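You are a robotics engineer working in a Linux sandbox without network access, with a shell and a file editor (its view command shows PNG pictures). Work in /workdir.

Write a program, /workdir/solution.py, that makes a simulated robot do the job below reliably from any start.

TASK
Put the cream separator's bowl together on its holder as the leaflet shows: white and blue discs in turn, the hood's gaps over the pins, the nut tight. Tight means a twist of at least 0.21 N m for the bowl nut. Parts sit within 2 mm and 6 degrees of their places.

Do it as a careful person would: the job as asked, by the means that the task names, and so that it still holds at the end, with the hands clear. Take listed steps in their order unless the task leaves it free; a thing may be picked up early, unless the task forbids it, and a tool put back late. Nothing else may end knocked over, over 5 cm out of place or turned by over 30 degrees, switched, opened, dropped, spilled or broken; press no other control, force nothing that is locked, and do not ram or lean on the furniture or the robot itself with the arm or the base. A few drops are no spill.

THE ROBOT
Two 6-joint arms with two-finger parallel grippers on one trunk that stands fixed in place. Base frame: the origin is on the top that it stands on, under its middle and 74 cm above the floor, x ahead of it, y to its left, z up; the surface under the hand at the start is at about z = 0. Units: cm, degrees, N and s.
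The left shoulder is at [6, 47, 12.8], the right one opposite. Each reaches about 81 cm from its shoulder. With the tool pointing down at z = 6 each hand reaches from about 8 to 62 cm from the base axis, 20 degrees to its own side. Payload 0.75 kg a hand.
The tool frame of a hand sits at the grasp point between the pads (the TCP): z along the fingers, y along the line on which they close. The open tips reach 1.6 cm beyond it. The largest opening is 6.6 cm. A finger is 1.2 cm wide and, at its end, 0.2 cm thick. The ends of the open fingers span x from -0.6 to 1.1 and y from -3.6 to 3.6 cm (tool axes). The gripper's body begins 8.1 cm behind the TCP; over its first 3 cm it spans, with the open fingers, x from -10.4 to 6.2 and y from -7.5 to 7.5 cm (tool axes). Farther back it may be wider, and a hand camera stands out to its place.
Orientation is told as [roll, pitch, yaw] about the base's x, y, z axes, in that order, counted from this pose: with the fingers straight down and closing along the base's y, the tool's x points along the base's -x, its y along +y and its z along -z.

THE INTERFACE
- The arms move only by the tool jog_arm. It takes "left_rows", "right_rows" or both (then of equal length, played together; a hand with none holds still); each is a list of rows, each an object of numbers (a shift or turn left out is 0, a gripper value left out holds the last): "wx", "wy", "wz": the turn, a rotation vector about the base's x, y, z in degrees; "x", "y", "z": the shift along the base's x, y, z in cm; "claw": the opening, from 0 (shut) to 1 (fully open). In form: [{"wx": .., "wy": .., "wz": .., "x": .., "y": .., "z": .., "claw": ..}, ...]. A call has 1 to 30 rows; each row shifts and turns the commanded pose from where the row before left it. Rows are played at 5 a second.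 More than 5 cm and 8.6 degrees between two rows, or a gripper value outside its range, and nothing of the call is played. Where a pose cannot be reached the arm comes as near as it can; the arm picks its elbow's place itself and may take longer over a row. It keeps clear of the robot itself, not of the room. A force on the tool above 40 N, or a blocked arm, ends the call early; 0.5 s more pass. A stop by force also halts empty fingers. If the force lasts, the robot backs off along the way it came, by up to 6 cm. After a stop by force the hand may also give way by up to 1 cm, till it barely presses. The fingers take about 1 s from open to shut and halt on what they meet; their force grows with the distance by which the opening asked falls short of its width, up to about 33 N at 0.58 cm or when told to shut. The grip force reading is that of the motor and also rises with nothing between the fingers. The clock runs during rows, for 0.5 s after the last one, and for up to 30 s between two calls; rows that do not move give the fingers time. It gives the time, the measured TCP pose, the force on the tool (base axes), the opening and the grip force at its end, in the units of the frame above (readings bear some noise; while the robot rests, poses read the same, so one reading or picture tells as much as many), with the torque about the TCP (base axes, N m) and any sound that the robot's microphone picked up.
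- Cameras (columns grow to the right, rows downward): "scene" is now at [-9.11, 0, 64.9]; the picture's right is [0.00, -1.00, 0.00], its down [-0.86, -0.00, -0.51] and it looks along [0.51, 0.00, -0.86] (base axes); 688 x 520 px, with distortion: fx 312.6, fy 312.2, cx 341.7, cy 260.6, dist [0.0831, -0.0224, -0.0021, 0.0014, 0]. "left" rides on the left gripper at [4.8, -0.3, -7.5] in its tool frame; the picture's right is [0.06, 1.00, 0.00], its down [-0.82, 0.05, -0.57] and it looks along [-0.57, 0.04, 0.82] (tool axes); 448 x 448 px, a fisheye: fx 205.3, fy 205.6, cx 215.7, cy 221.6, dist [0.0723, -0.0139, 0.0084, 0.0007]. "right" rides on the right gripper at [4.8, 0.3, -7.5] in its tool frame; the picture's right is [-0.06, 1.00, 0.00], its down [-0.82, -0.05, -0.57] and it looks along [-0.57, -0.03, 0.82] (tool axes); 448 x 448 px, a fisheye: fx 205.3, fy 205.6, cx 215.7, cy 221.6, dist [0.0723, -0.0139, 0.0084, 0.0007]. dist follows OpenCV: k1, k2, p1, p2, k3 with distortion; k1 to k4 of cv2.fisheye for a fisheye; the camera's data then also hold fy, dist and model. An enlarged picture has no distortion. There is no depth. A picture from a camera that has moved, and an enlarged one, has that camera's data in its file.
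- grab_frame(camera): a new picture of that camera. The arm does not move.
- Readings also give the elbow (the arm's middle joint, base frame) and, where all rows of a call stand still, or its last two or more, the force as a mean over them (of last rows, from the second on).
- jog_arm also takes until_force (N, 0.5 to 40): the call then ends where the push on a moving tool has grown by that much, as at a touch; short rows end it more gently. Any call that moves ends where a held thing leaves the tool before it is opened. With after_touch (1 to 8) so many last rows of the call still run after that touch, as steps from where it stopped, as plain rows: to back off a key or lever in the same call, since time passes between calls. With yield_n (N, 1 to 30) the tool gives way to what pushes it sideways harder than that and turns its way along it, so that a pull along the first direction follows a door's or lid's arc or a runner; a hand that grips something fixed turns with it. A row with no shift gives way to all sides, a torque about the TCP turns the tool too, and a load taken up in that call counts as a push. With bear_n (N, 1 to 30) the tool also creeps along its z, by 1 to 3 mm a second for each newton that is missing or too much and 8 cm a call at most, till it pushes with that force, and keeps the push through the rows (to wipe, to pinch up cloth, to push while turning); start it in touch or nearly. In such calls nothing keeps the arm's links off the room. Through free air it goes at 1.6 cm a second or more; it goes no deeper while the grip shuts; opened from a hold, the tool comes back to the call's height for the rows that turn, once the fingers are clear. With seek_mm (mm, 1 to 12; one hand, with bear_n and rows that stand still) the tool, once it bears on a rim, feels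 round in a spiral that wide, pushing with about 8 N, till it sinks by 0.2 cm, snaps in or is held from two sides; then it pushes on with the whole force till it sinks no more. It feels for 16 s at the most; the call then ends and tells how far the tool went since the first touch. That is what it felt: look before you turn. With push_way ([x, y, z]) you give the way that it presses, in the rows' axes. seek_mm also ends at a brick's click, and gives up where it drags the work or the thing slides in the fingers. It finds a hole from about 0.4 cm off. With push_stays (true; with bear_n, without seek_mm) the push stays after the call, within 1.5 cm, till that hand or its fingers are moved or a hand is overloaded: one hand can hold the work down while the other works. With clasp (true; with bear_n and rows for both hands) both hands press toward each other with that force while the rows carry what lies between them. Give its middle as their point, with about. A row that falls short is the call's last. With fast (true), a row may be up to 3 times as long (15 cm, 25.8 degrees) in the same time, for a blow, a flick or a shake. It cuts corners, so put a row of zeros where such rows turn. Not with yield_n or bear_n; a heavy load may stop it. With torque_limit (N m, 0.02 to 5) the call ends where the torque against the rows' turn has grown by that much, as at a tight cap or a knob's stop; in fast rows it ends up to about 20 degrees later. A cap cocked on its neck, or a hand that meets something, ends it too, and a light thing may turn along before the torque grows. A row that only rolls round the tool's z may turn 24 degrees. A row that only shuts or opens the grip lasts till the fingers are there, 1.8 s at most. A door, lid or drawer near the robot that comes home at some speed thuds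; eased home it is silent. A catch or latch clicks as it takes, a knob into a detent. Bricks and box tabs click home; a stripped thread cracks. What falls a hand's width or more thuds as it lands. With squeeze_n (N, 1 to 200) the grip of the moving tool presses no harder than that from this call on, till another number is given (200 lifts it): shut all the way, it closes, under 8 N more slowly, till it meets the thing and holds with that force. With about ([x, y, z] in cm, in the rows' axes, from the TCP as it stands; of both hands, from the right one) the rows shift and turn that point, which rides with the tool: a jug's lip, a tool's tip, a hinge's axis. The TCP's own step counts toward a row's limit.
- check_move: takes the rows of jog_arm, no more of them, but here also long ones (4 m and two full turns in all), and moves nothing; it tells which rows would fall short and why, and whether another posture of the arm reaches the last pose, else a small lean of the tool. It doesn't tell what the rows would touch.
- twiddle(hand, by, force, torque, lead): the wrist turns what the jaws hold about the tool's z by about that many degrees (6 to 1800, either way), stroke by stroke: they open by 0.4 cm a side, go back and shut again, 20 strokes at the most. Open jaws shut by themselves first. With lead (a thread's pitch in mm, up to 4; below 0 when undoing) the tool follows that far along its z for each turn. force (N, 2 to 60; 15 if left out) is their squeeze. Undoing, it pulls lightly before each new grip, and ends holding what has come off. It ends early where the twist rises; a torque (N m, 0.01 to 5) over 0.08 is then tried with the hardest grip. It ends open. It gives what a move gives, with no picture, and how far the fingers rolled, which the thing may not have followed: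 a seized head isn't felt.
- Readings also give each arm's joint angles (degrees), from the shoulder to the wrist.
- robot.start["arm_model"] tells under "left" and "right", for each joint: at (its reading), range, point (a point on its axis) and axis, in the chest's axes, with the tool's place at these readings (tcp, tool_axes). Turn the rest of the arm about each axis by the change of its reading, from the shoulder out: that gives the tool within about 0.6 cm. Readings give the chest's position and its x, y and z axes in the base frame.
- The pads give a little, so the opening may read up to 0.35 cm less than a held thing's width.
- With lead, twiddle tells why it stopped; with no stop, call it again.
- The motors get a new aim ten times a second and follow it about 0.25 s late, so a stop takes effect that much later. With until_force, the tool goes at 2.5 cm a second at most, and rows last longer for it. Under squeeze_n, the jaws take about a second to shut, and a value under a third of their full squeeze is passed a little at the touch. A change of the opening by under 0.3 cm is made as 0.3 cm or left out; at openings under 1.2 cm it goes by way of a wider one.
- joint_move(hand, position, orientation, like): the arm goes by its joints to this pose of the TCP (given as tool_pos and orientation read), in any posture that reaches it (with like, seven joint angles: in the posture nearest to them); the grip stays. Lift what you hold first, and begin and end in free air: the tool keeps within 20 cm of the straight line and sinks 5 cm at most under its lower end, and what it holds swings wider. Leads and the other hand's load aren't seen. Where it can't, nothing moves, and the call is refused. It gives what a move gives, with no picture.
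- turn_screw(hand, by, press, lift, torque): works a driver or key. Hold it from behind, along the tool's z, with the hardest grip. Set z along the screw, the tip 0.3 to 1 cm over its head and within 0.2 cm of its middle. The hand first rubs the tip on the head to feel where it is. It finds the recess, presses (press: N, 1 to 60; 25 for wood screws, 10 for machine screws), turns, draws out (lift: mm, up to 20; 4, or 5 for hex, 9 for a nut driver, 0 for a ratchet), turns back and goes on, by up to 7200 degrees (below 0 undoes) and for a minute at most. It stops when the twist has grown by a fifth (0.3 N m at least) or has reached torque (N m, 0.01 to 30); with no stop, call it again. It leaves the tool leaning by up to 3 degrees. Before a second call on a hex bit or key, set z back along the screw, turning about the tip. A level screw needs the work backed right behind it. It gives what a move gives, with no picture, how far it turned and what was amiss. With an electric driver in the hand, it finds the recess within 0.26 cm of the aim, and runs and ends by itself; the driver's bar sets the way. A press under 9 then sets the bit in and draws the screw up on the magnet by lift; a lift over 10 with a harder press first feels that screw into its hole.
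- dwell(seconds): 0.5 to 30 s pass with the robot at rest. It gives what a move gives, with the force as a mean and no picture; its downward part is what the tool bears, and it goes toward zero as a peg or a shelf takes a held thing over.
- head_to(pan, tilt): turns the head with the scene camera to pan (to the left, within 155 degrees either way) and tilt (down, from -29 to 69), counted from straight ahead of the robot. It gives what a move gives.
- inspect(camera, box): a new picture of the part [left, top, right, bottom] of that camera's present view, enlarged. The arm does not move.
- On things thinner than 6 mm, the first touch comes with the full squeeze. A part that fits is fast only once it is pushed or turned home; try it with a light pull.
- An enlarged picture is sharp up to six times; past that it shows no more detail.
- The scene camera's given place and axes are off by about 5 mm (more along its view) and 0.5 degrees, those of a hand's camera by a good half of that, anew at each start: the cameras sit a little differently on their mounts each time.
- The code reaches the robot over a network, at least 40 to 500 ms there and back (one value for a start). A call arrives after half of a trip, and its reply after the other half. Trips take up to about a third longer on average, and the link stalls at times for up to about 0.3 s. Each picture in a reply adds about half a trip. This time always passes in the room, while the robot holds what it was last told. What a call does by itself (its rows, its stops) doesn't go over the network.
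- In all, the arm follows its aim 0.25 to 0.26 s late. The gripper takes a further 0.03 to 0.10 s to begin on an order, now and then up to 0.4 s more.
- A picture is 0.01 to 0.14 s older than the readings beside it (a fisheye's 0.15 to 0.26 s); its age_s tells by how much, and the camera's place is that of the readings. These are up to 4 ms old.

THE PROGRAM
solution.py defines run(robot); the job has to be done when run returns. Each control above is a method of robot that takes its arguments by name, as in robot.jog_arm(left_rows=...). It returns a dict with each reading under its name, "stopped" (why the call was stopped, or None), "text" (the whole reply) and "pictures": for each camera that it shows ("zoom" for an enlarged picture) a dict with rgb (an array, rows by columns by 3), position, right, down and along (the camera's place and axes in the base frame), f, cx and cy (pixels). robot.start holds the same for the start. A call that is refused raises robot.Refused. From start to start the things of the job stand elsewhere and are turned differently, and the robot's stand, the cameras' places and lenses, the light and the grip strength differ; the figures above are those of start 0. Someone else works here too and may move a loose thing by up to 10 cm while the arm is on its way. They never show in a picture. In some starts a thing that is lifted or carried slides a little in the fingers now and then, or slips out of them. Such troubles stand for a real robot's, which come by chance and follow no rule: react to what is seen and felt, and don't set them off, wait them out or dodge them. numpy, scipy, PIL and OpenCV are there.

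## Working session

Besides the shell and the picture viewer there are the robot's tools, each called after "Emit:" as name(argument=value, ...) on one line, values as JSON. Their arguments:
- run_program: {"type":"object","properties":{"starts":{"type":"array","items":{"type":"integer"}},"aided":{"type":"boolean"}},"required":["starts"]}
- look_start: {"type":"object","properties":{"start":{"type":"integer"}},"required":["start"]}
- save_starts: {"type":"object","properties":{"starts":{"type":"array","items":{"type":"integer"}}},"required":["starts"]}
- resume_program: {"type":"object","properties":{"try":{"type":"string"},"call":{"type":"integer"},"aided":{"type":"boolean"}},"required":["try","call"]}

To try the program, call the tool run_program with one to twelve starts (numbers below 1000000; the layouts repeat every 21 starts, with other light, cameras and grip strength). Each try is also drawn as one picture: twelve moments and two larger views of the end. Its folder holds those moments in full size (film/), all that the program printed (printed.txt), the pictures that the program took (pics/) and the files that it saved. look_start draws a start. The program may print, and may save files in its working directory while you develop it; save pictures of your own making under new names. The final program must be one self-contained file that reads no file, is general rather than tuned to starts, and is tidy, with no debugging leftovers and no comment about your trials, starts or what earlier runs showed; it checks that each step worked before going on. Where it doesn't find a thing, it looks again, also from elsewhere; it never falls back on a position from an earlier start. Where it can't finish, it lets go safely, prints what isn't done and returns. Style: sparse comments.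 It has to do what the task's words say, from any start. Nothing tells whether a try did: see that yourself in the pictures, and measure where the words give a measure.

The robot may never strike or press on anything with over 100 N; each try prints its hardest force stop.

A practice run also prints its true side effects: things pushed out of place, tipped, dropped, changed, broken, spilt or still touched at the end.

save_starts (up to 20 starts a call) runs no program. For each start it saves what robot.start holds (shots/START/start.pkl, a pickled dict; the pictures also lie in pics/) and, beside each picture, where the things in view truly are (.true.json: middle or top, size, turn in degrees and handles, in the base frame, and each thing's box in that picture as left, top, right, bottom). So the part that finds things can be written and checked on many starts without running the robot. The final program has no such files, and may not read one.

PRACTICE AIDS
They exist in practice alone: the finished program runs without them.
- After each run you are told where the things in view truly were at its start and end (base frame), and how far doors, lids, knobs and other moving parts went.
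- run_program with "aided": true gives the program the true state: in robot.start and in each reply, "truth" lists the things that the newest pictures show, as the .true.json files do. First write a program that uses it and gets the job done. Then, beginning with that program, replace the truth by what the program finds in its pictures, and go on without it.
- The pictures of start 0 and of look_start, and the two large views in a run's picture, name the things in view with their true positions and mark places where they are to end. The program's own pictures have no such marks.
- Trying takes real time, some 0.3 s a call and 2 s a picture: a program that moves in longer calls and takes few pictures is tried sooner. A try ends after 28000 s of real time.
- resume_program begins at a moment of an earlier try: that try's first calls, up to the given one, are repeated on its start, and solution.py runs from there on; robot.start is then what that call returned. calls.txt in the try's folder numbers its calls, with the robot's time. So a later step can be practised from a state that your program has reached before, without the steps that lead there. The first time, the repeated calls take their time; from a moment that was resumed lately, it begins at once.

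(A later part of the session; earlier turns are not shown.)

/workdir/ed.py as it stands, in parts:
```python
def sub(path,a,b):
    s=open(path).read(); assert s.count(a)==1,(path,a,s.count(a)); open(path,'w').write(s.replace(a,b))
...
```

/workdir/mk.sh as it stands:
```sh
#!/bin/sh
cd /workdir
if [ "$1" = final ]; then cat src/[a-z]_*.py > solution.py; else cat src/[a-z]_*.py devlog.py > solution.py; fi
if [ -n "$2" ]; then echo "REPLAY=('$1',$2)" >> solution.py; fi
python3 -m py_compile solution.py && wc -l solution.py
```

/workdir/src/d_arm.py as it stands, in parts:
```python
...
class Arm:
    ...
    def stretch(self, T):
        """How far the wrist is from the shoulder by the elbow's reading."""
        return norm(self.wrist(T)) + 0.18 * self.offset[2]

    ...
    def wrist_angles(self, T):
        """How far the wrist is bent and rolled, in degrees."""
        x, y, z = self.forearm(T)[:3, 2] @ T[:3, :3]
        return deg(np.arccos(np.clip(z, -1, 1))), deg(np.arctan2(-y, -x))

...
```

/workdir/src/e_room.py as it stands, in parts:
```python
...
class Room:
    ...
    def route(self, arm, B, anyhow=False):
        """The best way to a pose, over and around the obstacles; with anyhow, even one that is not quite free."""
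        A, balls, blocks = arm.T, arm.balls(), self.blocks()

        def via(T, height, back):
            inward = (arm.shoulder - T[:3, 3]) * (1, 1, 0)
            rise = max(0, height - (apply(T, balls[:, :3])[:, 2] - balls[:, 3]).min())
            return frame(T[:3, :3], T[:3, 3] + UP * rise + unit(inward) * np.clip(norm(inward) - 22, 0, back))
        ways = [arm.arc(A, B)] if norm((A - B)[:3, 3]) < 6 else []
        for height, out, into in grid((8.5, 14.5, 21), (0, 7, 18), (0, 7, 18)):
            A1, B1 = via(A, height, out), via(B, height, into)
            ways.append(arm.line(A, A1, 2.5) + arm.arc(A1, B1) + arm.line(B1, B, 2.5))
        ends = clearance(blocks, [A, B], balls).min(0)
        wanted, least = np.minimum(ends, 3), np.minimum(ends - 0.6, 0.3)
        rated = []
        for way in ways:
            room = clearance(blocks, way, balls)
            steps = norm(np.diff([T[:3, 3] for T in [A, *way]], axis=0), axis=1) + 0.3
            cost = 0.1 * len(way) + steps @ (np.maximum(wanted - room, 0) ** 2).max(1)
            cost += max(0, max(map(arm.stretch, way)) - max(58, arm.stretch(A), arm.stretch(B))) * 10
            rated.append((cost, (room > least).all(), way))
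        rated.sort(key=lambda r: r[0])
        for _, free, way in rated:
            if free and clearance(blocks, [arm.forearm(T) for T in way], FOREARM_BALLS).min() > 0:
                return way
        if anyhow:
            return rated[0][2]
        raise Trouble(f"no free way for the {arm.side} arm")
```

```bash
cd /workdir && sed -n 340,670p src/f_job.py
```

```text
        if arm.distance(G) < 1.6:
            arm.settle(G, 0.1, 3)
        if arm.distance(G) > 0.6:
            raise Trouble(f"the fingers do not come round the {kind.name}")
        arm.claw(grip.shut, grip.force)
        if abs(arm.opening - grip.width) > 0.45:
            if in_bowl:
                self.room.parts.remove(part)
                self.released = part
            raise Trouble(f"the fingers missed the {kind.name}")
        self.room.parts.remove(part)
        arm.held = Body(kind.shape, inv(arm.T) @ part.T, np.r_[rad([3, 5, 3]), 0.25, 0.2, 0.25], kind, True)
        arm.held.grip, self.taken = grip, part
        outward = (part.p - arm.shoulder) * (1, 1, 0)
        under_foot = kind.radius + FOOT_RADIUS + 1 - norm(outward)
        if under_foot > 0 and not self.room.on_peg(part):
            arm.move(nudged(arm.T, np.r_[0, 0, 0, (under_foot + 0.5) * unit(outward) + 0.2 * UP]), 0.5, free=False)
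        arm.move(self.over(part, arm.T) if in_bowl else raised(arm.T, 4))
        self.check_hold(arm, arm.picture(), [], 20)

    # Putting it on.

    def aim(self, arm, z, offer):
        held, holder = arm.held, self.room.holder
        T = self.goal(held.kind, held.T, z, yaw_of(arm.T[:3, :3] @ DOWN))
        if arm.strain(T) > 500:
            raise Trouble(f"the {held.kind.name} has slid too far in the fingers")
        pivot = raised(holder.T, z + held.grip.height)
        return pivot @ frame(rot(rad(offer))) @ inv(pivot) @ T

    def align(self, arm, z, within, offer=(0, 0, 0)):
        for look in range(5):
            self.watch(arm, turn=12 if look == 0 else 0)
            T = self.aim(arm, z, offer)
            if norm(gap(T, arm.T) * (4, 4, 4, 1, 1, 0.3)) < 1.3 * within:
                return
            arm.settle(T, within, height=0.3)
        if arm.distance(T) > 0.4:
            raise Trouble(f"the {arm.held.kind.name} does not come over the bowl's middle")

    def lower(self, arm, z, offer=(0, 0, 0)):
        """Lowers the held part toward a height; gives the height that its foot is then seen at."""
        T = self.aim(arm, z, offer)
        arm.move(T, np.clip(arm.distance(T) / 5, 0.4, 1.5), free=False)
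        self.watch(arm)
        return (arm.T @ arm.held.T)[2, 3]

    def put_on(self, arm):
        room, kind, grip = self.room, arm.held.kind, arm.held.grip
        seat, last = SEATS[len(room.stack)], grip.stops[-1]
        above = self.goal(kind, arm.held.T, grip.stops[0] + 1, arm.bearing(room.holder.p))
        if arm.strain(above) > 500 or not handy(arm.held.T) or self.taken.T[2, 2] <= STEEP:
            self.set_down(arm)
            raise Trouble(f"the {kind.name} needs another grip")
        self.travel(arm, above)
        for stop in grip.stops[:-1]:
            self.align(arm, stop, 0.2 if kind.shape in (RING, DISC) else 0.1)
            if self.lower(arm, last) > last + 0.8:
                raise Trouble(f"the {kind.name} sticks on the way down")
        heights = [z for z in (grip.threaded, seat + grip.end) if z >= seat + grip.end]
        for offer, slack in zip(grip.tries, grip.slack + np.linspace(0, 0.28, len(grip.tries))):
            self.align(arm, last, 0.07, offer)
            if all(self.lower(arm, z, offer) < max(z, seat) + slack for z in heights):
                return self.let_go(arm)
            arm.move(self.aim(arm, last, offer), free=False)
        raise Trouble(f"the {kind.name} does not go down to its seat")

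    def let_go(self, arm):
        held = arm.held
        self.released = Body(held.shape, arm.T @ held.T, kind=held.kind)
        self.open_up(arm, held.shape is DISC and held.support < 0.55)

    def open_up(self, arm, sideways=False):
        """Opens the hand and lifts it; sideways first where a disc may hang between the fingers."""
        arm.held = None
        arm.relax()
        arm.claw(arm.wide)
        if sideways:
            arm.move(raised(arm.T, 0.8), free=False)
            arm.move(nudged(arm.T, np.r_[0, 0, 0, 2.2 * unit(arm.T[:3, 0] * (1, 1, 0))]), free=False)
        self.rise(arm)

    def free_spot(self, arm):
        """The tool's pose that has the held part just over a free spot, upright if it can be, or else on its head."""
        room, balls, (lean, tilt) = self.room, arm.balls(), righting(arm.held.T)
        lean = lean if abs(tilt) < RIGHTING_TILT else wrap(lean + tilt + 180, 360)
        height = 0.4 - (balls[:, :3] @ heading(0, lean)[2] - balls[:, 3]).min()
        spots = grid(np.arange(8, 50, 3), span(42, 3), rad(np.arange(0, 360, 30)))
        poses = [frame(heading(yaw, lean), (x, y, height)) for x, y, yaw in spots]
        poses = [G for G in poses
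                 if 24 < norm(G[:3, 3] - arm.shoulder) < 52 and arm.stretch(G) > 24 and arm.strain(G) < 20]
        free = clearance(room.blocks()[1:] + room.ring_rest, poses, balls).min(1)
        costs = [arm.strain(G) + 0.05 * room.off_axis(G[:3, 3]) for G in poses] + np.maximum(5 - free, 0) ** 2
        for best in np.argsort(costs)[:40]:
            if free[best] > 0.5 and self.within_reach(arm, [raised(poses[best], 4), poses[best]]):
                return poses[best], abs(tilt) < RIGHTING_TILT
        raise Trouble(f"there is no room to set the {arm.held.kind.name} down")

    def set_down(self, arm):
        """Sets the held part down on a free spot, from where it can be taken with a better grip."""
        part, (G, stands) = self.taken, self.free_spot(arm)
        self.travel(arm, raised(G, 4))
        arm.settle(raised(G, 3), 0.1)
        arm.move(G, 0.8, free=False)
        T = G @ arm.held.T
        p = apply(T, part.kind.middle) * (1, 1, 0)
        part.T = upright(p, yaw_of(T)) if stands else frame(DOWN, p + UP * part.kind.height)
        self.room.fallen.add(part.kind)
        self.room.parts.append(part)
        self.open_up(arm)

    @staticmethod
    def see_ring(arm, view, ring, others):
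        """Finds a ring that lies round the spindle, and places it as if the base stood right in the holder's middle."""
        holder, base, cover = others
        view, base.sigma = arm.enlarged(view, apply(ring.T, ring.kind.bulk)), spread(0, 1, 0.15, 0)
        fit(view, [holder, base], spread(0.2, 0.2, 0.12, 0.2), [cover], (10, 8, 6, 4, 3, 2))
        shift_ring(view, ring, others, shifts(2.4, 0.1))
        shift_ring(view, ring, others, shifts(0.12, 0.02))
        ring.support = likeness(view, ring, others)
        ring.T[:2, 3] += (holder.p - base.p)[:2]

    def ease_ring(self, ring):
        """Spreads the fingers inside a ring that rides on the base's step, and so pushes it off into its seat."""
        middle, grip = self.room.holder.p, GRIPS["ring"]
        arm, way = self.nearest(middle), unit((middle - ring.p) * (1, 1, 0))
        R = heading(arm.bearing(middle) + wrap(np.arctan2(way[0], -way[1]) - arm.bearing(middle), np.pi))
        G = frame(R, middle + UP * STEP_TOP - R @ (0.25, 0, TIP))
        self.travel(arm, raised(G, 10), 3)
        arm.settle(raised(G, 9.5), 0.2)
        arm.move(raised(G, 1.5))
        self.watch(arm, ring)
        arm.settle(raised(G, 1.2), 0.1, height=0.3)
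        arm.claw(2.2)
        arm.move(raised(G, -0.15), 0.4, free=False)
        G[2, 3] = arm.T[2, 3] + 0.06
        arm.move(G, free=False)
        arm.claw(grip.width)
        arm.move(frame(R, G[:3, 3] + 0.25 * way), free=False)
        arm.claw(grip.opening)
        self.rise(arm)

    def ease_disc(self, arm, seat, aside):
        """Pushes a disc that hangs on the cone's neck down with the tips of the half open fingers."""
        R = arm.T[:3, :3]
        G = frame(R, seat + 2 * UP - R @ (0.25 + aside, 0, TIP))
        arm.claw(3.2)
        arm.settle(raised(G, SPINDLE_TOP - seat[2] - 1.2), 0.1, height=0.3)
        arm.feel(G)
        self.open_up(arm)

    def seated(self, arm, view, part, others, eased):
        """Fits a part that ought to be in its seat; tells whether it is."""
        if part.shape is RING:
            self.see_ring(arm, view, part, others)
            return part.support > 0.3 and self.room.off_axis(part.p) < 0.14 + 0.017 * eased
        height = part.p[2]
        fit(view, [part], None, others, (3, 2, 2, 1.5))
        shown = likeness(view, part, others) > (0.69 - 0.07 * eased if part.shape is DISC else 0.48)
        if shown and part.kind.period:
            self.look_closer(arm, view, part, others, 30 if part.shape is NUT else 10)
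            shown = part.support > 0.5
        part.support = likeness(view, part, others)
        return shown and part.p[2] < height + 0.5 and self.room.off_axis(part.p) < 0.4 and tilt_of(part.T) < 5

    def check_seat(self, arm, eased=0):
        """Takes the part that left the fingers into the bowl if it is seen in its seat, or else looks where it lies."""
        room, kind, yaw = self.room, self.released.kind, yaw_of(self.released.T)
        seat = np.r_[room.holder.p[:2], SEATS[len(room.stack)]]
        if room.off_axis(self.released.p) < 5:
            part = Body(kind.shape, upright(seat, yaw), spread(1.5, 3, 0.15, 0.15), kind)
            view, others = self.watch(arm, part)
            others.remove(part)
            if self.seated(arm, view, part, others, eased):
                part.T, part.sigma = upright(seat, yaw_of(part.T)), spread(0.2, 0.5, 0.03, 0.02)
                room.stack.append(part)
                self.released = None
                return
            if kind.shape is RING and part.support > 0.2 and eased < 6:
                self.ease_ring(part)
                return self.check_seat(self.arm, eased + 1)
            if "disc" in kind.name and eased < 3:
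                self.ease_disc(arm, seat, (0, 1.1, -1.1)[eased])
                return self.check_seat(arm, eased + 1)
            for height in np.arange(seat[2] + 0.6, SPINDLE_TOP + 0.5, 1.2):
                body = Body(kind.shape, upright(np.r_[seat[:2], height], yaw), spread(4, 3, 0.4, 0.5), kind)
                self.follow_part(view, body, others, 0.8)
                refine(view, body, others, 10)
                body.support = likeness(view, body, others)
                part = max(part, body, key=lambda b: b.support)
            if part.support > 0.45:
                part.sure, part.tried = True, []
                room.parts.append(part)
        self.released = None
        if room.missing(kind):
            room.fallen.add(kind)
            self.park(arm)
            room.survey()
        raise Trouble(f"the {kind.name} is not in its seat")

    def recover(self):
        """Gets the hand clear after a step that went wrong."""
        arm = self.arm
        if not arm.held:
            return self.open_up(arm)
        arm.relax()
        try:
            self.check_hold(arm, arm.picture(), [])
        except Trouble:
            return self.let_go(arm)
        self.rise(arm)

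    def attempt(self, step, *arguments):
        for failures in range(18):
            try:
                if failures:
                    self.recover()
                if failures % 5 == 4 and self.arm.held:
                    self.set_down(self.arm)
                return step(*arguments)
            except (Trouble, self.room.robot.Refused) as trouble:
                print(f"Setback: {trouble}")
                last = trouble
        raise last

    def add(self, kind):
        if not self.released:
            if not self.arm.held:
                self.pick(self.locate(kind))
            self.put_on(self.arm)
        self.check_seat(self.arm)

    # The nut.

    def see_nut(self, arm, nut, turn):
        nut.sigma = spread(0.5, 4, 0.2, 0.2)
        view, others = self.watch(arm, nut)
        if self.follow_part(view, nut, others, 0.4) < 0.35:
            raise Trouble("the nut does not show on the spindle")
        if turn:
            self.look_closer(arm, view, nut, others, turn)

    def take_nut(self, arm, nut, force):
        """Brings the open fingers square to the nut's flats, and shuts them."""
        grip = GRIPS["nut"]
        for look in range(4):
            self.see_nut(arm, nut, 30 if look == 0 else 0)
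            yaw = yaw_of(arm.T[:3, :3] @ DOWN)
            G = grip.pose(upright(nut.p), yaw + wrap(yaw_of(nut.T) + np.pi / 2 - yaw, np.pi / 3), 0)
            if arm.distance(G) < 0.13:
                break
            if arm.T[2, 3] > G[2, 3] + 1.5:
                arm.settle(raised(G, 1.4), 0.15)
            arm.settle(G, 0.07, 3)
        arm.relax()
        arm.claw(0, force)
        if abs(arm.opening - grip.width) > 0.3:
            raise Trouble("the fingers missed the nut's flats")

    def tighten(self, nut):
        """Runs the nut down stroke by stroke, and pulls it tight with a margin over the wrist's friction."""
        grip, frictions, snug = GRIPS["nut"], [0.1], False
        arm = self.nearest(nut.p)
        yaw = arm.bearing(nut.p) + rad(120)
        yaw += wrap(yaw_of(nut.T) + np.pi / 2 - yaw, np.pi / 3)
        self.travel(arm, self.over(nut, grip.pose(nut.T, yaw, 0)), FULL_OPENING)
        for _ in range(16):
            self.take_nut(arm, nut, 200 if snug else 15)
            start, tight = deg(arm.twist(arm.T)), False
            if snug:
                twists = []
                while len(twists) < 20 and not tight and arm.opening < grip.width + 0.2:
                    arm.roll(3, 1)
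                    twists.append(arm.reply[arm.side + "_wrist_torque"][2] - np.median(frictions))
                    tight = twists[-1] > 0.45 or sum(twist > 0.3 for twist in twists) > 3
                snug = arm.opening > grip.width + 0.2
            else:
                snug = not arm.roll(start + 160, torque_limit=0.1)
                frictions += [] if snug else [abs(arm.reply[arm.side + "_wrist_torque"][2])]
            end = deg(arm.twist(arm.T))
            arm.relax()
            arm.claw(FULL_OPENING)
            nut.T = upright((*self.room.holder.p[:2], max(NUT_HOME, nut.p[2] - 0.15 * (start - end) / 360)),
                            yaw_of(nut.T) - rad(start - end))
            if tight:
                break
            arm.roll(-60 * np.floor(((30 if snug else 150) - end) / 60))
        else:
            raise Trouble("the nut does not come tight")
        self.rise(arm)
        if nut.p[2] > NUT_HOME + 0.3:
            raise Trouble("the nut is tight but not down on the hood")

    def assemble(self):
        for arm in self.arms[::-1]:
            self.attempt(self.withdraw, arm)
        self.attempt(self.survey)
        for arm in self.arms[::-1]:
            self.attempt(self.calibrate, arm)
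        for name in ORDER:
            self.attempt(self.add, KINDS[name])
        self.attempt(self.tighten, self.room.stack.pop())

    def stand_back(self):
        """Leaves nothing in the fingers and the hands clear."""
        arm = self.arm
        if arm.held:
            try:
                self.set_down(arm)
            except Trouble:
                low = apply(arm.T @ arm.held.T, arm.held.kind.bulk)[:, 2].min()
                arm.feel(raised(arm.T, -low))
                self.open_up(arm)
        self.park(arm)


def run(robot):
    job = Job(robot)
    try:
        job.assemble()
    except Exception as trouble:
        print(f"Not done: {', '.join(ORDER[len(job.room.stack):])} ({trouble})")
    try:
        job.attempt(job.stand_back)
    except Exception as trouble:
        print(f"The hands are not clear: {trouble}")
```

```bash
cd /workdir && cat kb.py && cat ed.py
```

```text
from gb import *
def go(arm,way,tag):
    R=np.array(arm.robot.start['arm_model'][arm.side]['range'])[JOINTS]; worst=0; jump=0
    for T in way:
        q=arm.inverse(T,arm.q); jump=max(jump,abs(q-arm.q).max()); arm.q=q; worst=max(worst,(R[:,0]-q).max(),(q-R[:,1]).max())
    if worst>0 or jump>45: return f'{tag}: over {worst:.0f} jump {jump:.0f} q {arm.q.round()}'
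rng=np.random.default_rng(int(sys.argv[4]) if len(sys.argv)>4 else 2); t0=time.time(); N=0
for L,n in sorted(lay.items())[int(sys.argv[1])::2]:
    j=build(n); r=j.room; q0={a:a.q.copy() for a in j.arms}
    for name in sys.argv[2].split(','):
        name=name.replace('_',' '); k=0
        for trial in range(300):
            for a in j.arms: a.q=q0[a].copy(); a.held=None; a.opening=6.6
            r.parts=parts(n,name); part=[b for b in r.parts if b.kind.name==name][0]; a=rng.uniform(0,7); d=rng.uniform(0,12); yaw=rng.uniform(0,7); r.fallen={part.kind}
            r.stack=[] if name=='base' else [Body(BASE,upright(r.holder.p+UP*1.4,yaw_of(r.holder.T)),kind=KINDS['base'])]
            p=(part.p if rng.random()<.7 else r.holder.p)*(1,1,0)+d*np.array([np.cos(a),np.sin(a),0])
            tilt=rng.choice({'base':[0,22,22,108],'cone':[0,22,108],'hood':[0,11,100],'nut':[0],'ring':[0],'blue disc':[0,180],'top disc':[0,118]}[name])
            Rm=rot(UP*rng.uniform(0,7))@rot([rad(tilt),0,0])@rot(UP*yaw); part.T=frame(Rm,p-UP*(part.kind.bulk@Rm.T)[:,2].min()); bulk=np.c_[part.kind.bulk,np.zeros(len(part.kind.bulk))]
            if clearance(r.blocks(part)[1:],[part.T],bulk).min()<0 or abs(p[1])>66 or p[0]<0 or r.off_axis(p)<7: continue
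            k+=1; N+=1; msg=[]; info=''
            try:
                arm,yaw,lean=j.choose_grip(part,0); grip=j.grip_for(part); G=grip.pose(part.T,yaw,lean); info=f'{arm.side} twist {deg(arm.twist(G)):.0f} lean {lean}'
                msg.append(go(arm,r.route(arm,j.over(part,G))+arm.line(j.over(part,G),G)+arm.line(G,raised(G,4)),'to')); r.parts.remove(part)
                arm.held=Body(part.shape,inv(G)@part.T,kind=part.kind,held=True); arm.held.grip=grip; arm.opening=grip.width
                above=j.goal(part.kind,arm.held.T,grip.stops[0]+1,arm.bearing(r.holder.p))
                if arm.strain(above)>500 or not handy(arm.held.T) or part.T[2,2]<=STEEP:
                    info+=' regrasp'; above=raised(j.free_spot(arm)[0],4)
                msg.append(go(arm,r.route(arm,above),'carry')); arm.held=None; msg.append(go(arm,r.route(arm,j.home(arm),True),'home'))
                if abs(arm.q-q0[arm]).max()>5: msg.append(f'posture {arm.q.round()}')
            except Trouble as e: msg.append(str(e))
            msg=[m for m in msg if m]
            if msg: print(L,n,name,p[:2].round(),'tilt',tilt,info,msg,flush=True)
            if k==int(sys.argv[3]): break
print(N,time.time()-t0)
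def sub(path,a,b):
    s=open(path).read(); assert s.count(a)==1,(path,a,s.count(a)); open(path,'w').write(s.replace(a,b))
G,P,V,A,R,J=['src/'+n+'.py' for n in('a_geom','b_parts','c_view','d_arm','e_room','f_job')]
```

```bash
cd /workdir && export OMP_NUM_THREADS=1 && cp -r src src_029 && cat gb.py | head -40 && python3 - <<'E'
from ed import *
sub(R,"""            cost += max(0, max(map(arm.stretch, way)) - max(58, arm.stretch(A), arm.stretch(B))) * 10
""","""            cost += max(0, max(map(arm.stretch, way)) - max(58, arm.stretch(A), arm.stretch(B))) * 10
            cost += max(0, 20 - min(arm.wrist_angles(T)[0] for T in way[::2])) * 10
""")
E
./mk.sh final && (timeout 500 python3 kb.py 0 nut,hood 10 > o1.txt 2>&1 & timeout 500 python3 kb.py 1 nut,hood 10 > o2.txt 2>&1; wait; cat o1.txt o2.txt)
```

```text
from off import *
import time
D={**pickle.load(open('cal0.pkl','rb')),**pickle.load(open('cal1.pkl','rb'))}
lay={}
for n,d in D.items():
    if all(p[3] for p in d['parts']) and len(d['parts'])==15 and d['machine'] is not None and d['leaflet'] is not None: lay.setdefault(n%21,n)
class S0:
    Refused=KeyError
    def __init__(s,n): s.start=pickle.load(open(f'shots/{n}/start.pkl','rb'))
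    def check_move(s,**k): return dict(text='')
def build(n):
    d=D[n]; j=Job(S0(n)); r=j.room
    r.holder=Body(HOLDER,d['holder']); r.machine=Body(MACHINE,d['machine']); r.leaflet=Body(LEAFLET,d['leaflet']); r.boards=[Body(board(s),T) for s,T in d['boards']]
    for arm in j.arms:
        for W in arm.arc(arm.T,j.home(arm)): arm.q=arm.inverse(W,arm.q)
        arm.command=arm.idle()
    j.park=lambda arm:0
    return j
def parts(n,name):
    out=[]; first=ORDER.index(name)
    for k,T,s,sure in D[n]['parts']:
        if ORDER.index(k)>=first:
            b=Body(KINDS[k].shape,T.copy(),kind=KINDS[k]); b.sure=True; b.tried=[]; out.append(b)
    return out
RANGE=None
def reaches(arm,way):
    q=arm.q; R=np.array(arm.robot.start['arm_model'][arm.side]['range'])[JOINTS]
    for T in way:
        q=arm.inverse(T,q)
        if (q<R[:,0]+1).any() or (q>R[:,1]-1).any() or norm(gap(arm.forward(q)[0],T))>.1: return False
    return True
Arm.reaches=reaches
if __name__=='__main__':
  rng=np.random.default_rng(1); tot={}; t0=time.time(); bad=[]
  for L,n in sorted(lay.items())[int(sys.argv[1])::2]:
    j=build(n); r=j.room
    for name in sys.argv[2].split(','):
        k=0
        for trial in range(300):
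            r.parts=parts(n,name); part=[b for b in r.parts if b.kind.name==name][0]; a=rng.uniform(0,7); d=rng.uniform(4,10); yaw=rng.uniform(0,7)
1914 solution.py
0 21 hood [ 51. -37.] tilt 100  ['the hood lies out of reach']
0 21 hood [ 62. -37.] tilt 100 right twist 142 lean -45 regrasp ['there is no room to set the hood down']
15 36 hood [ 53. -28.] tilt 11  ['the hood lies out of reach']
15 36 hood [ 53. -31.] tilt 0 right twist -30 lean 62 regrasp ['there is no room to set the hood down']
17 38 hood [ 54. -28.] tilt 100  ['the hood lies out of reach']
200 261.2357175350189
7 28 hood [ 49. -42.] tilt 100  ['the hood lies out of reach']
7 28 hood [ 56. -36.] tilt 100 right twist 87 lean -45 regrasp ['there is no room to set the hood down']
18 60 hood [ 59. -20.] tilt 100  ['the hood lies out of reach']
180 220.46536803245544
```

```bash
cd /workdir && export OMP_NUM_THREADS=1 && (timeout 500 python3 fake.py 3 0 > o1.txt 2>&1 & timeout 500 python3 fake.py 10 0 > o2.txt 2>&1; wait; tail -n 8 o1.txt o2.txt); ./mk.sh final
```

```text
==> o1.txt <==
   base [25.01 53.81] left twist 0 lean 15 bend 45 roll 0 [-20. -32. 154.   0.  43.   0.]
   ring [ 21.19 -39.65] right twist -6 lean 10 bend 41 roll -7 [ 27. -29. 160.  -1.  39.   7.]
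   cone [42.06 40.65] left twist 20 lean 20 bend 35 roll 8 [  5.   1. 127.  12.  34.   8.]
   hood [ 37.95 -27.35] right twist 18 lean 30 bend 43 roll 52 [ 18.   0. 124.  34.  43. -52.]
   nut [ 48.53 -36.24] right twist -125 lean -35 bend 45 roll -76 [ -1.  21. 113.  50.  45.  75.]
Setback: the nut needs another grip
   nut [ 11.   -18.86] right twist 10 lean 10 bend 36 roll 14 [ 79.  -3. 139.   3.  35. -14.]
3 calls 291 rows 2610 cpu 37

==> o2.txt <==
   base [16.55 55.74] left twist 30 lean 5 bend 61 roll 36 [-35. -40. 156.  -3.  60.  36.]
   ring [ 38.93 -37.65] right twist 14 lean 10 bend 40 roll 19 [ 14.   5. 127.   5.  39. -19.]
   cone [36.04 43.1 ] left twist 18 lean 20 bend 32 roll -3 [ -1. -11. 142.  19.  30.  -4.]
   hood [ 45.54 -18.3 ] right twist 24 lean 30 bend 37 roll 46 [ 30.  15. 105.  24.  36. -47.]
   nut [ 14.32 -33.21] right twist 4 lean 10 bend 40 roll 5 [ 58. -30. 162.   1.  38.  -5.]
10 calls 278 rows 2506 cpu 34
1914 solution.py
```

Emit:
run_program(starts=[431,439,423,430,436,429,422,440,437,435,427,420], aided=false)

```text
start 431: the program ran to its end; ended at 1062 s after 685 calls; force stops 0; side effects: none; picture: runs/029_start431/film.png
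truly, at the start (base frame, cm): bowl base middle [12.3, 35.0, 5.2], turned -112.0 degrees; sealing ring middle [18.9, -56.5, 1.5], turned -105.0 degrees; distributor cone middle [35.0, 32.0, 2.9], turned -25.0 degrees; white disc middle [24.7, 1.7, 3.0], turned -99.0 degrees; blue disc middle [25.6, -41.7, 3.0], turned -77.0 degrees; white disc middle [33.8, 0.3, 3.0], turned -99.0 degrees; blue disc middle [26.1, 10.8, 3.0], turned -99.0 degrees; white disc middle [23.5, -32.7, 3.0], turned -77.0 degrees; blue disc middle [30.3, -21.7, 3.0], turned -77.0 degrees; white disc middle [21.4, -23.8, 3.0], turned -77.0 degrees; blue disc middle [27.5, 19.9, 3.0], turned -99.0 degrees; white disc middle [35.2, 9.4, 3.0], turned -99.0 degrees; red top disc middle [32.4, -30.6, 3.7], turned -77.0 degrees; bowl hood middle [31.6, -60.0, 3.6], turned -77.0 degrees; bowl nut middle [40.5, -54.4, 0.7], turned 175.0 degrees; drying board middle [30.7, 10.1, 2.3], turned -99.0 degrees
truly, at the end (base frame, cm): bowl base middle [21.5, -10.0, 6.7], turned 87.0 degrees; sealing ring middle [21.5, -9.9, 3.4], turned -1.0 degrees; distributor cone middle [21.4, -10.0, 6.4], turned -103.0 degrees; white disc middle [21.4, -10.0, 4.6], turned -92.0 degrees; blue disc middle [21.4, -10.0, 5.6], turned -71.0 degrees; white disc middle [21.4, -10.1, 6.6], turned -96.0 degrees; blue disc middle [21.4, -10.0, 6.3], turned -107.0 degrees; white disc middle [21.4, -10.0, 5.9], turned -52.0 degrees; blue disc middle [21.4, -10.0, 4.9], turned -59.0 degrees; white disc middle [21.4, -10.0, 5.2], turned -82.0 degrees; blue disc middle [21.4, -10.0, 7.0], turned -160.0 degrees; white disc middle [21.4, -10.0, 7.3], turned -153.0 degrees; red top disc middle [21.4, -10.0, 8.4], turned -45.0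 degrees; bowl hood middle [21.4, -10.0, 7.2], turned 88.0 degrees; bowl nut middle [21.5, -10.0, 11.4], turned -101.0 degrees; ring rest middle [18.7, -56.2, 0.7], turned -105.0 degrees

start 439: the program ran to its end; ended at 955 s after 592 calls; force stops 0; side effects: none; picture: runs/029_start439/film.png
truly, at the start (base frame, cm): bowl base middle [21.1, 43.3, 5.3], turned -71.0 degrees; sealing ring middle [24.3, -52.5, 1.5], turned -94.0 degrees; distributor cone middle [38.3, -7.2, 2.9], turned 76.0 degrees; white disc middle [26.5, 9.8, 3.0], turned -93.0 degrees; blue disc middle [23.2, -35.6, 3.0], turned -88.0 degrees; white disc middle [35.6, 9.4, 3.0], turned -93.0 degrees; blue disc middle [26.9, 19.0, 3.0], turned -93.0 degrees; white disc middle [22.9, -26.4, 3.0], turned -88.0 degrees; blue disc middle [31.9, -16.9, 3.0], turned -88.0 degrees; white disc middle [22.7, -17.2, 3.0], turned -88.0 degrees; blue disc middle [27.3, 28.2, 3.0], turned -93.0 degrees; white disc middle [36.0, 18.6, 3.0], turned -93.0 degrees; red top disc middle [32.1, -26.1, 3.7], turned -88.0 degrees; bowl hood middle [44.5, -35.7, 3.6], turned 176.0 degrees; bowl nut middle [35.2, -48.1, 0.7], turned -45.0 degrees; drying board middle [31.5, 18.8, 2.3], turned -93.0 degrees
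truly, at the end (base frame, cm): bowl base middle [26.5, -5.0, 6.7], turned -92.0 degrees; sealing ring middle [26.5, -5.0, 3.4], turned -13.0 degrees; distributor cone middle [26.6, -5.0, 6.4], turned 86.0 degrees; white disc middle [26.6, -5.0, 5.9], turned -107.0 degrees; blue disc middle [26.5, -5.0, 5.6], turned -60.0 degrees; white disc middle [26.6, -5.0, 6.6], turned -106.0 degrees; blue disc middle [26.6, -5.0, 6.3], turned -107.0 degrees; white disc middle [26.6, -5.0, 5.2], turned -87.0 degrees; blue disc middle [26.6, -4.9, 4.9], turned -88.0 degrees; blue disc middle [26.6, -5.0, 7.0], turned -137.0 degrees; white disc middle [26.6, -5.0, 7.3], turned -125.0 degrees; red top disc middle [26.6, -5.0, 8.4], turned -67.0 degrees; bowl hood middle [26.5, -4.9, 7.2], turned -92.0 degrees; bowl nut middle [26.5, -5.0, 11.4], turned 15.0 degrees; ring rest middle [24.3, -52.5, 0.7], turned -94.0 degrees; bowl rest middle [26.5, 38.0, 1.0], turned -90.0 degrees

start 423: the program ran to its end; ended at 1016 s after 657 calls; force stops 0; side effects: none; picture: runs/029_start423/film.png
truly, at the start (base frame, cm): bowl base middle [24.0, 53.7, 5.3], turned -178.0 degrees; sealing ring middle [19.8, -39.4, 1.5], turned -118.0 degrees; distributor cone middle [41.1, 41.2, 3.4], turned 152.0 degrees; white disc middle [25.9, 17.7, 3.0], turned -100.0 degrees; blue disc middle [23.8, -24.8, 3.0], turned -93.0 degrees; white disc middle [34.9, 16.2, 3.0], turned -100.0 degrees; blue disc middle [27.4, 26.8, 3.0], turned -100.0 degrees; white disc middle [24.3, -15.6, 3.0], turned -93.0 degrees; blue disc middle [33.9, -6.8, 3.0], turned -93.0 degrees; white disc middle [24.7, -6.4, 3.0], turned -93.0 degrees; blue disc middle [29.0, 35.9, 3.0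], turned -100.0 degrees; white disc middle [36.5, 25.2, 3.0], turned -100.0 degrees; red top disc middle [33.4, -16.0, 3.7], turned -93.0 degrees; bowl hood middle [37.8, -27.9, 4.3], turned -79.0 degrees; bowl nut middle [47.3, -36.3, 0.7], turned -22.0 degrees; ring rest middle [19.8, -39.4, 0.7], turned -118.0 degrees
truly, at the end (base frame, cm): bowl base middle [26.5, 5.0, 6.7], turned 87.0 degrees; bowl hood middle [26.6, 5.0, 7.2], turned -93.0 degrees; bowl nut middle [26.5, 5.0, 11.4], turned -43.0 degrees; bowl rest middle [26.7, 47.5, 1.0], turned -88.0 degrees; ring rest middle [19.8, -39.6, 0.7], turned -118.0 degrees; drying board middle [32.0, 26.0, 2.3], turned -100.0 degrees

start 430: the program ran to its end; ended at 1015 s after 634 calls; force stops 0; side effects: none; picture: runs/029_start430/film.png
truly, at the start (base frame, cm): bowl base middle [17.4, 55.6, 5.3], turned -113.0 degrees; sealing ring middle [39.1, -37.5, 1.5], turned -111.0 degrees; distributor cone middle [36.7, 43.5, 3.4], turned -144.0 degrees; white disc middle [28.4, 17.0, 3.0], turned -84.0 degrees; blue disc middle [25.8, -25.7, 3.0], turned -90.0 degrees; white disc middle [37.6, 18.0, 3.0], turned -84.0 degrees; blue disc middle [27.4, 26.1, 3.0], turned -84.0 degrees; white disc middle [25.8, -16.5, 3.0], turned -90.0 degrees; blue disc middle [34.9, -7.3, 3.0], turned -90.0 degrees; white disc middle [25.7, -7.3, 3.0], turned -90.0 degrees; blue disc middle [26.4, 35.3, 3.0], turned -84.0 degrees; white disc middle [36.5, 27.2, 3.0], turned -84.0 degrees; red top disc middle [35.0, -16.5, 3.7], turned -90.0 degrees; bowl hood middle [46.5, -18.5, 3.6], turned -61.0 degrees; bowl nut middle [14.8, -33.0, 0.7], turned 153.0 degrees; ring rest middle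 [39.1, -37.5, 0.7], turned -111.0 degrees
truly, at the end (base frame, cm): bowl base middle [26.5, 5.0, 6.7], turned 87.0 degrees; bowl hood middle [26.5, 5.1, 7.2], turned -93.0 degrees; bowl nut middle [26.5, 5.0, 11.4], turned -115.0 degrees; bowl rest middle [26.5, 48.0, 1.0], turned -90.0 degrees; ring rest middle [39.1, -37.5, 0.7], turned -111.0 degrees; drying board middle [32.0, 26.6, 2.3], turned -84.0 degrees

start 436: the program ran to its end; ended at 1040 s after 673 calls; force stops 0; side effects: none; picture: runs/029_start436/film.png
truly, at the start (base frame, cm): bowl base middle [31.2, 36.3, 5.3], turned -116.0 degrees; sealing ring middle [19.0, -56.5, 1.5], turned -68.0 degrees; distributor cone middle [38.2, 9.9, 2.9], turned -82.0 degrees; white disc middle [15.3, 3.0, 3.0], turned -96.0 degrees; blue disc middle [22.4, -42.2, 3.0], turned -93.0 degrees; white disc middle [24.5, 2.1, 3.0], turned -96.0 degrees; blue disc middle [16.3, 12.2, 3.0], turned -96.0 degrees; white disc middle [22.8, -33.0, 3.0], turned -93.0 degrees; blue disc middle [32.4, -24.3, 3.0], turned -93.0 degrees; white disc middle [23.2, -23.8, 3.0], turned -93.0 degrees; blue disc middle [17.2, 21.3, 3.0], turned -96.0 degrees; white disc middle [25.4, 11.2, 3.0], turned -96.0 degrees; red top disc middle [32.0, -33.5, 3.7], turned -93.0 degrees; bowl hood middle [31.5, -48.3, 4.5], turned -94.0 degrees; bowl nut middle [44.5, -35.8, 0.7], turned -89.0 degrees; drying board middle [20.8, 11.7, 2.3], turned -96.0 degrees
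truly, at the end (base frame, cm): bowl base middle [21.5, -10.0, 6.7], turned -93.0 degrees; sealing ring middle [21.5, -10.0, 3.4], turned 37.0 degrees; distributor cone middle [21.5, -10.1, 6.4], turned -130.0 degrees; white disc middle [21.5, -10.1, 6.6], turned -111.0 degrees; blue disc middle [21.5, -10.1, 5.6], turned -47.0 degrees; white disc middle [21.5, -10.1, 4.6], turned -61.0 degrees; blue disc middle [21.5, -10.1, 6.3], turned -92.0 degrees; white disc middle [21.5, -10.1, 5.9], turned -68.0 degrees; blue disc middle [21.4, -10.1, 4.9], turned -70.0 degrees; white disc middle [21.4, -10.1, 5.2], turned -88.0 degrees; blue disc middle [21.5, -10.1, 7.0], turned -72.0 degrees; red top disc middle [21.5, -10.0, 8.4], turned -61.0 degrees; bowl hood middle [21.5, -10.0, 7.2], turned -92.0 degrees; bowl nut middle [21.5, -10.0, 11.4], turned -43.0 degrees; ring rest middle [19.0, -56.5, 0.7], turned -68.0 degrees; drying board middle [27.4, -33.2, 2.3], turned -93.0 degrees

start 429: the program ran to its end; ended at 1203 s after 695 calls; force stops 0; side effects: none; picture: runs/029_start429/film.png
truly, at the start (base frame, cm): bowl base middle [26.3, 44.3, 5.3], turned -5.0 degrees; sealing ring middle [30.9, -54.9, 1.5], turned -60.0 degrees; distributor cone middle [43.7, 14.4, 2.9], turned -88.0 degrees; white disc middle [15.6, 4.0, 3.0], turned -102.0 degrees; blue disc middle [21.0, -41.9, 3.0], turned -90.0 degrees; white disc middle [24.6, 2.0, 3.0], turned -102.0 degrees; blue disc middle [17.5, 13.0, 3.0], turned -102.0 degrees; white disc middle [21.0, -32.7, 3.0], turned -90.0 degrees; blue disc middle [30.2, -23.5, 3.0], turned -90.0 degrees; white disc middle [21.0, -23.5, 3.0], turned -90.0 degrees; blue disc middle [19.5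, 22.0, 3.0], turned -102.0 degrees; white disc middle [26.5, 11.0, 3.0], turned -102.0 degrees; red top disc middle [30.2, -32.7, 3.7], turned -90.0 degrees; bowl hood middle [33.4, -11.6, 3.6], turned 7.0 degrees; leaflet middle [53.4, -14.7, 13.3], turned -77.0 degrees; drying board middle [25.6, -32.7, 2.3], turned -90.0 degrees
truly, at the end (base frame, cm): bowl base middle [21.5, -10.0, 6.7], turned -93.0 degrees; bowl hood middle [21.5, -10.0, 7.2], turned 87.0 degrees; bowl nut middle [21.5, -10.0, 11.4], turned 77.0 degrees; ring rest middle [30.8, -55.0, 0.7], turned -60.0 degrees; drying board middle [25.6, -32.7, 2.3], turned -90.0 degrees; bowl rest middle [21.5, 33.0, 1.0], turned -90.0 degrees; scrap tray middle [28.0, 90.0, 1.4], turned -90.0 degrees

start 422: the program ran to its end; ended at 2341 s after 1447 calls; force stops 0; side effects: none; picture: runs/029_start422/film.png
truly, at the start (base frame, cm): bowl base middle [14.4, 30.0, 5.5], turned 121.0 degrees; sealing ring middle [27.5, -51.9, 1.5], turned -88.0 degrees; distributor cone middle [13.3, 8.2, 2.9], turned -16.0 degrees; white disc middle [28.2, 8.8, 3.0], turned -86.0 degrees; blue disc middle [20.6, -36.9, 3.0], turned -87.0 degrees; white disc middle [37.4, 9.3, 3.0], turned -86.0 degrees; blue disc middle [27.6, 18.0, 3.0], turned -86.0 degrees; white disc middle [20.1, -27.7, 3.0], turned -87.0 degrees; blue disc middle [28.8, -18.1, 3.0], turned -87.0 degrees; white disc middle [19.6, -18.6, 3.0], turned -87.0 degrees; blue disc middle [27.1, 27.1, 3.0], turned -86.0 degrees; white disc middle [36.8, 18.5, 3.0], turned -86.0 degrees; red top disc middle [29.3, -27.3, 3.7], turned -87.0 degrees; bowl hood middle [41.2, -25.3, 3.6], turned -166.0 degrees;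 bowl nut middle [42.8, -42.6, 0.7], turned 74.0 degrees; drying board middle [24.7, -27.5, 2.3], turned -87.0 degrees
truly, at the end (base frame, cm): bowl base middle [26.4, -5.0, 6.7], turned 90.0 degrees; sealing ring middle [26.3, -5.0, 3.4], turned -1.0 degrees; distributor cone middle [26.5, -4.9, 6.4], turned -40.0 degrees; white disc middle [26.6, -5.0, 5.9], turned -82.0 degrees; blue disc middle [26.5, -5.0, 5.6], turned -41.0 degrees; white disc middle [26.5, -4.9, 6.6], turned -105.0 degrees; blue disc middle [26.5, -4.9, 6.3], turned -104.0 degrees; white disc middle [26.5, -4.9, 5.2], turned -81.0 degrees; blue disc middle [26.5, -4.9, 4.9], turned -70.0 degrees; white disc middle [26.4, -4.9, 4.6], turned -81.0 degrees; blue disc middle [27.1, 27.1, 3.0], turned -86.0 degrees; white disc middle [36.8, 18.5, 3.0], turned -86.0 degrees; red top disc middle [29.3, -27.3, 3.7], turned -87.0 degrees; bowl hood middle [41.2, -25.3, 3.6], turned -166.0 degrees; bowl nut middle [42.8, -42.6, 0.7], turned 74.0 degrees; ring rest middle [27.4, -52.0, 0.7], turned -88.0 degrees
Setback: no blue disc is to be seen
Setback: no blue disc is to be seen
Setback: the blue disc lies out of reach
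Setback: no blue disc is to be seen
Setback: no blue disc is to be seen
Setback: no blue disc is to be seen
Setback: no blue disc is to be seen
Setback: no blue disc is to be seen
Setback: no blue disc is to be seen
Setback: no blue disc is to be seen
Setback: no blue disc is to be seen
Setback: no blue disc is to be seen
Setback: no blue disc is to be seen
Setback: no blue disc is to be seen
Setback: no blue disc is to be seen
Setback: no blue disc is to be seen
Setback: no blue disc is to be seen
Setback: no blue disc is to be seen
Not done: blue disc, white disc, top disc, hood, nut (no blue disc is to be seen)

start 440: the program ran to its end; ended at 1099 s after 694 calls; force stops 0; side effects: none; picture: runs/029_start440/film.png
truly, at the start (base frame, cm): bowl base middle [32.1, 59.3, 5.3], turned 29.0 degrees; sealing ring middle [22.8, -40.5, 1.5], turned -118.0 degrees; distributor cone middle [4.6, 29.3, 2.9], turned 26.0 degrees; white disc middle [26.7, 17.9, 3.0], turned -90.0 degrees; blue disc middle [27.4, -27.4, 3.0], turned -91.0 degrees; white disc middle [35.9, 17.9, 3.0], turned -90.0 degrees; blue disc middle [26.6, 27.1, 3.0], turned -90.0 degrees; white disc middle [27.6, -18.2, 3.0], turned -91.0 degrees; blue disc middle [37.0, -9.2, 3.0], turned -91.0 degrees; white disc middle [27.8, -9.0, 3.0], turned -91.0 degrees; blue disc middle [26.5, 36.3, 3.0], turned -90.0 degrees; white disc middle [35.8, 27.1, 3.0], turned -90.0 degrees; red top disc middle [36.8, -18.4, 3.7], turned -91.0 degrees; bowl hood middle [13.1, -27.2, 3.6], turned 105.0 degrees; bowl nut middle [57.3, -6.2, 0.7], turned -21.0 degrees; drying board middle [31.2, 27.1, 2.3], turned -90.0 degrees
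truly, at the end (base frame, cm): bowl base middle [26.5, 5.0, 6.7], turned -92.0 degrees; bowl hood middle [26.6, 4.9, 7.2], turned 87.0 degrees; bowl nut middle [26.5, 5.0, 11.4], turned -99.0 degrees; bowl rest middle [26.5, 48.0, 1.0], turned -90.0 degrees; ring rest middle [22.6, -40.5, 0.7], turned -118.0 degrees; drying board middle [31.2, 27.1, 2.3], turned -90.0 degrees; drying board middle [32.2, -18.3, 2.3], turned -91.0 degrees; leaflet middle [56.7, 23.3, 13.3], turned -97.0 degrees
Setback: the right arm was stopped: stopped in row 6 (right hand): the held thing left the tool; the commanded pose is now the measured one
Setback: the hood is not in its seat

start 437: the program ran to its end; ended at 1266 s after 656 calls; force stops 0; side effects: none; picture: runs/029_start437/film.png
truly, at the start (base frame, cm): bowl base middle [30.0, 48.9, 5.3], turned 35.0 degrees; sealing ring middle [25.0, -47.7, 1.5], turned -115.0 degrees; distributor cone middle [44.5, 35.2, 3.6], turned -160.0 degrees; white disc middle [31.6, 12.6, 3.0], turned -99.0 degrees; blue disc middle [24.8, -30.4, 3.0], turned -91.0 degrees; white disc middle [40.7, 11.3, 3.0], turned -99.0 degrees; blue disc middle [33.0, 21.7, 3.0], turned -99.0 degrees; white disc middle [25.0, -21.2, 3.0], turned -91.0 degrees; blue disc middle [34.4, -12.1, 3.0], turned -91.0 degrees; white disc middle [25.2, -12.0, 3.0], turned -91.0 degrees; blue disc middle [34.3, 30.8, 3.0], turned -99.0 degrees; white disc middle [42.1, 20.4, 3.0], turned -99.0 degrees; red top disc middle [34.2, -21.3, 3.7], turned -91.0 degrees; bowl hood middle [50.0, -32.2, 3.6], turned 33.0 degrees; bowl nut middle [36.9, -41.6, 0.7], turned 68.0 degrees; drying board middle [29.6, -21.3, 2.3], turned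 -91.0 degrees
truly, at the end (base frame, cm): bowl base middle [26.5, 0.0, 6.7], turned -93.0 degrees; bowl hood middle [26.6, 0.0, 7.2], turned 87.0 degrees; bowl nut middle [26.5, 0.0, 11.4], turned 77.0 degrees; ring rest middle [25.0, -47.7, 0.7], turned -115.0 degrees; bowl rest middle [26.5, 43.0, 1.0], turned -90.0 degrees; drying board middle [29.6, -21.3, 2.3], turned -91.0 degrees; drying board middle [37.5, 21.0, 2.3], turned -99.0 degrees

start 435: the program ran to its end; ended at 1215 s after 741 calls; force stops 0; side effects: none; picture: runs/029_start435/film.png
truly, at the start (base frame, cm): bowl base middle [25.7, 58.7, 5.3], turned 32.0 degrees; sealing ring middle [13.0, -32.4, 1.5], turned -100.0 degrees; distributor cone middle [51.9, 30.5, 2.9], turned 74.0 degrees; white disc middle [19.5, 17.6, 3.0], turned -94.0 degrees; blue disc middle [26.0, -26.9, 3.0], turned -90.0 degrees; white disc middle [28.7, 17.0, 3.0], turned -94.0 degrees; blue disc middle [20.2, 26.7, 3.0], turned -94.0 degrees; white disc middle [26.0, -17.7, 3.0], turned -90.0 degrees; blue disc middle [35.2, -8.5, 3.0], turned -90.0 degrees; white disc middle [26.0, -8.5, 3.0], turned -90.0 degrees; blue disc middle [20.8, 35.9, 3.0], turned -94.0 degrees; white disc middle [29.3, 26.1, 3.0], turned -94.0 degrees; red top disc middle [35.2, -17.7, 3.7], turned -90.0 degrees; bowl hood middle [43.6, -33.5, 3.6], turned 26.0 degrees; bowl nut middle [15.7, -19.7, 0.7], turned 69.0 degrees; bowl rest middle [26.5, 48.0, 1.0], turned -90.0 degrees
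truly, at the end (base frame, cm): bowl base middle [26.5, 5.0, 6.7], turned -93.0 degrees; bowl hood middle [26.5, 5.0, 7.2], turned 87.0 degrees; bowl nut middle [26.5, 5.0, 11.4], turned 21.0 degrees; bowl rest middle [26.5, 48.0, 1.0], turned -90.0 degrees; drying board middle [24.7, 26.4, 2.3], turned -94.0 degrees; ring rest middle [13.1, -32.5, 0.7], turned -100.0 degrees
Setback: the bowl does not look as it should

start 427: the program ran to its end; ended at 1057 s after 700 calls; force stops 0; side effects: none; picture: runs/029_start427/film.png
truly, at the start (base frame, cm): bowl base middle [21.9, 47.4, 5.5], turned -24.0 degrees; sealing ring middle [27.9, -47.7, 1.5], turned -95.0 degrees; distributor cone middle [43.3, 28.4, 2.9], turned -30.0 degrees; white disc middle [18.2, 14.6, 3.0], turned -95.0 degrees; blue disc middle [25.5, -31.9, 3.0], turned -90.0 degrees; white disc middle [27.3, 13.8, 3.0], turned -95.0 degrees; blue disc middle [19.0, 23.7, 3.0], turned -95.0 degrees; white disc middle [25.5, -22.7, 3.0], turned -90.0 degrees; blue disc middle [34.8, -13.6, 3.0], turned -90.0 degrees; white disc middle [25.6, -13.5, 3.0], turned -90.0 degrees; blue disc middle [19.8, 32.9, 3.0], turned -95.0 degrees; white disc middle [28.1, 22.9, 3.0], turned -95.0 degrees; red top disc middle [34.7, -22.8, 3.7], turned -90.0 degrees; bowl hood middle [49.8, -41.4, 3.6], turned -100.0 degrees; bowl nut middle [48.2, -11.8, 0.7], turned -93.0 degrees; ring rest middle [27.9, -47.7, 0.7], turned -95.0 degrees
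truly, at the end (base frame, cm): bowl base middle [26.5, 0.0, 6.7], turned -93.0 degrees; bowl hood middle [26.5, 0.1, 7.2], turned -92.0 degrees; bowl nut middle [26.5, 0.0, 11.4], turned -119.0 degrees; ring rest middle [27.8, -47.7, 0.7], turned -95.0 degrees; bowl rest middle [28.1, 45.2, 1.0], turned -63.0 degrees; drying board middle [30.1, -22.7, 2.3], turned -90.0 degrees; drying board middle [23.6, 23.3, 2.3], turned -95.0 degrees

start 420: the program ran to its end; ended at 1001 s after 599 calls; force stops 0; side effects: none; picture: runs/029_start420/film.png
truly, at the start (base frame, cm): bowl base middle [3.8, 29.4, 5.3], turned 47.0 degrees; sealing ring middle [27.7, -47.7, 1.5], turned -79.0 degrees; distributor cone middle [42.8, 36.9, 2.9], turned -19.0 degrees; white disc middle [26.8, 7.3, 3.0], turned -101.0 degrees; blue disc middle [21.0, -36.2, 3.0], turned -94.0 degrees; white disc middle [35.8, 5.5, 3.0], turned -101.0 degrees; blue disc middle [28.5, 16.3, 3.0], turned -101.0 degrees; white disc middle [21.6, -27.0, 3.0], turned -94.0 degrees; blue disc middle [31.4, -18.4, 3.0], turned -94.0 degrees; white disc middle [22.3, -17.8, 3.0], turned -94.0 degrees; blue disc middle [30.2, 25.3, 3.0], turned -101.0 degrees; white disc middle [37.5, 14.6, 3.0], turned -101.0 degrees; red top disc middle [30.8, -27.6, 3.7], turned -94.0 degrees; bowl hood middle [51.7, -38.2, 3.6], turned 53.0 degrees; bowl nut middle [39.0, -49.3, 0.7], turned 87.0 degrees; drying board middle [33.0, 15.4, 2.3], turned -101.0 degrees
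truly, at the end (base frame, cm): bowl base middle [26.5, -5.0, 6.7], turned 87.0 degrees; sealing ring middle [26.6, -5.1, 3.4], turned -18.0 degrees; distributor cone middle [26.5, -5.1, 6.4], turned -79.0 degrees; white disc middle [26.6, -5.1, 4.6], turned -102.0 degrees; blue disc middle [26.5, -5.0, 7.0], turned -81.0 degrees; white disc middle [26.6, -5.1, 5.2], turned -103.0 degrees; blue disc middle [26.5, -5.0, 4.9], turned -110.0 degrees; white disc middle [26.5, -5.0, 7.3], turned -81.0 degrees; blue disc middle [26.5, -5.0, 6.3], turned -69.0 degrees; white disc middle [26.5, -5.0, 6.6], turned -90.0 degrees; blue disc middle [26.5, -5.1, 5.6], turned -123.0 degrees; white disc middle [26.5, -5.0, 5.9], turned -126.0 degrees; red top disc middle [26.5, -5.0, 8.4], turned -71.0 degrees; bowl hood middle [26.5, -4.9, 7.2], turned 86.0 degrees; bowl nut middle [26.5, -5.0, 11.4], turned 134.0 degrees; ring rest middle [27.7, -47.7, 0.7], turned -79.0 degrees
```

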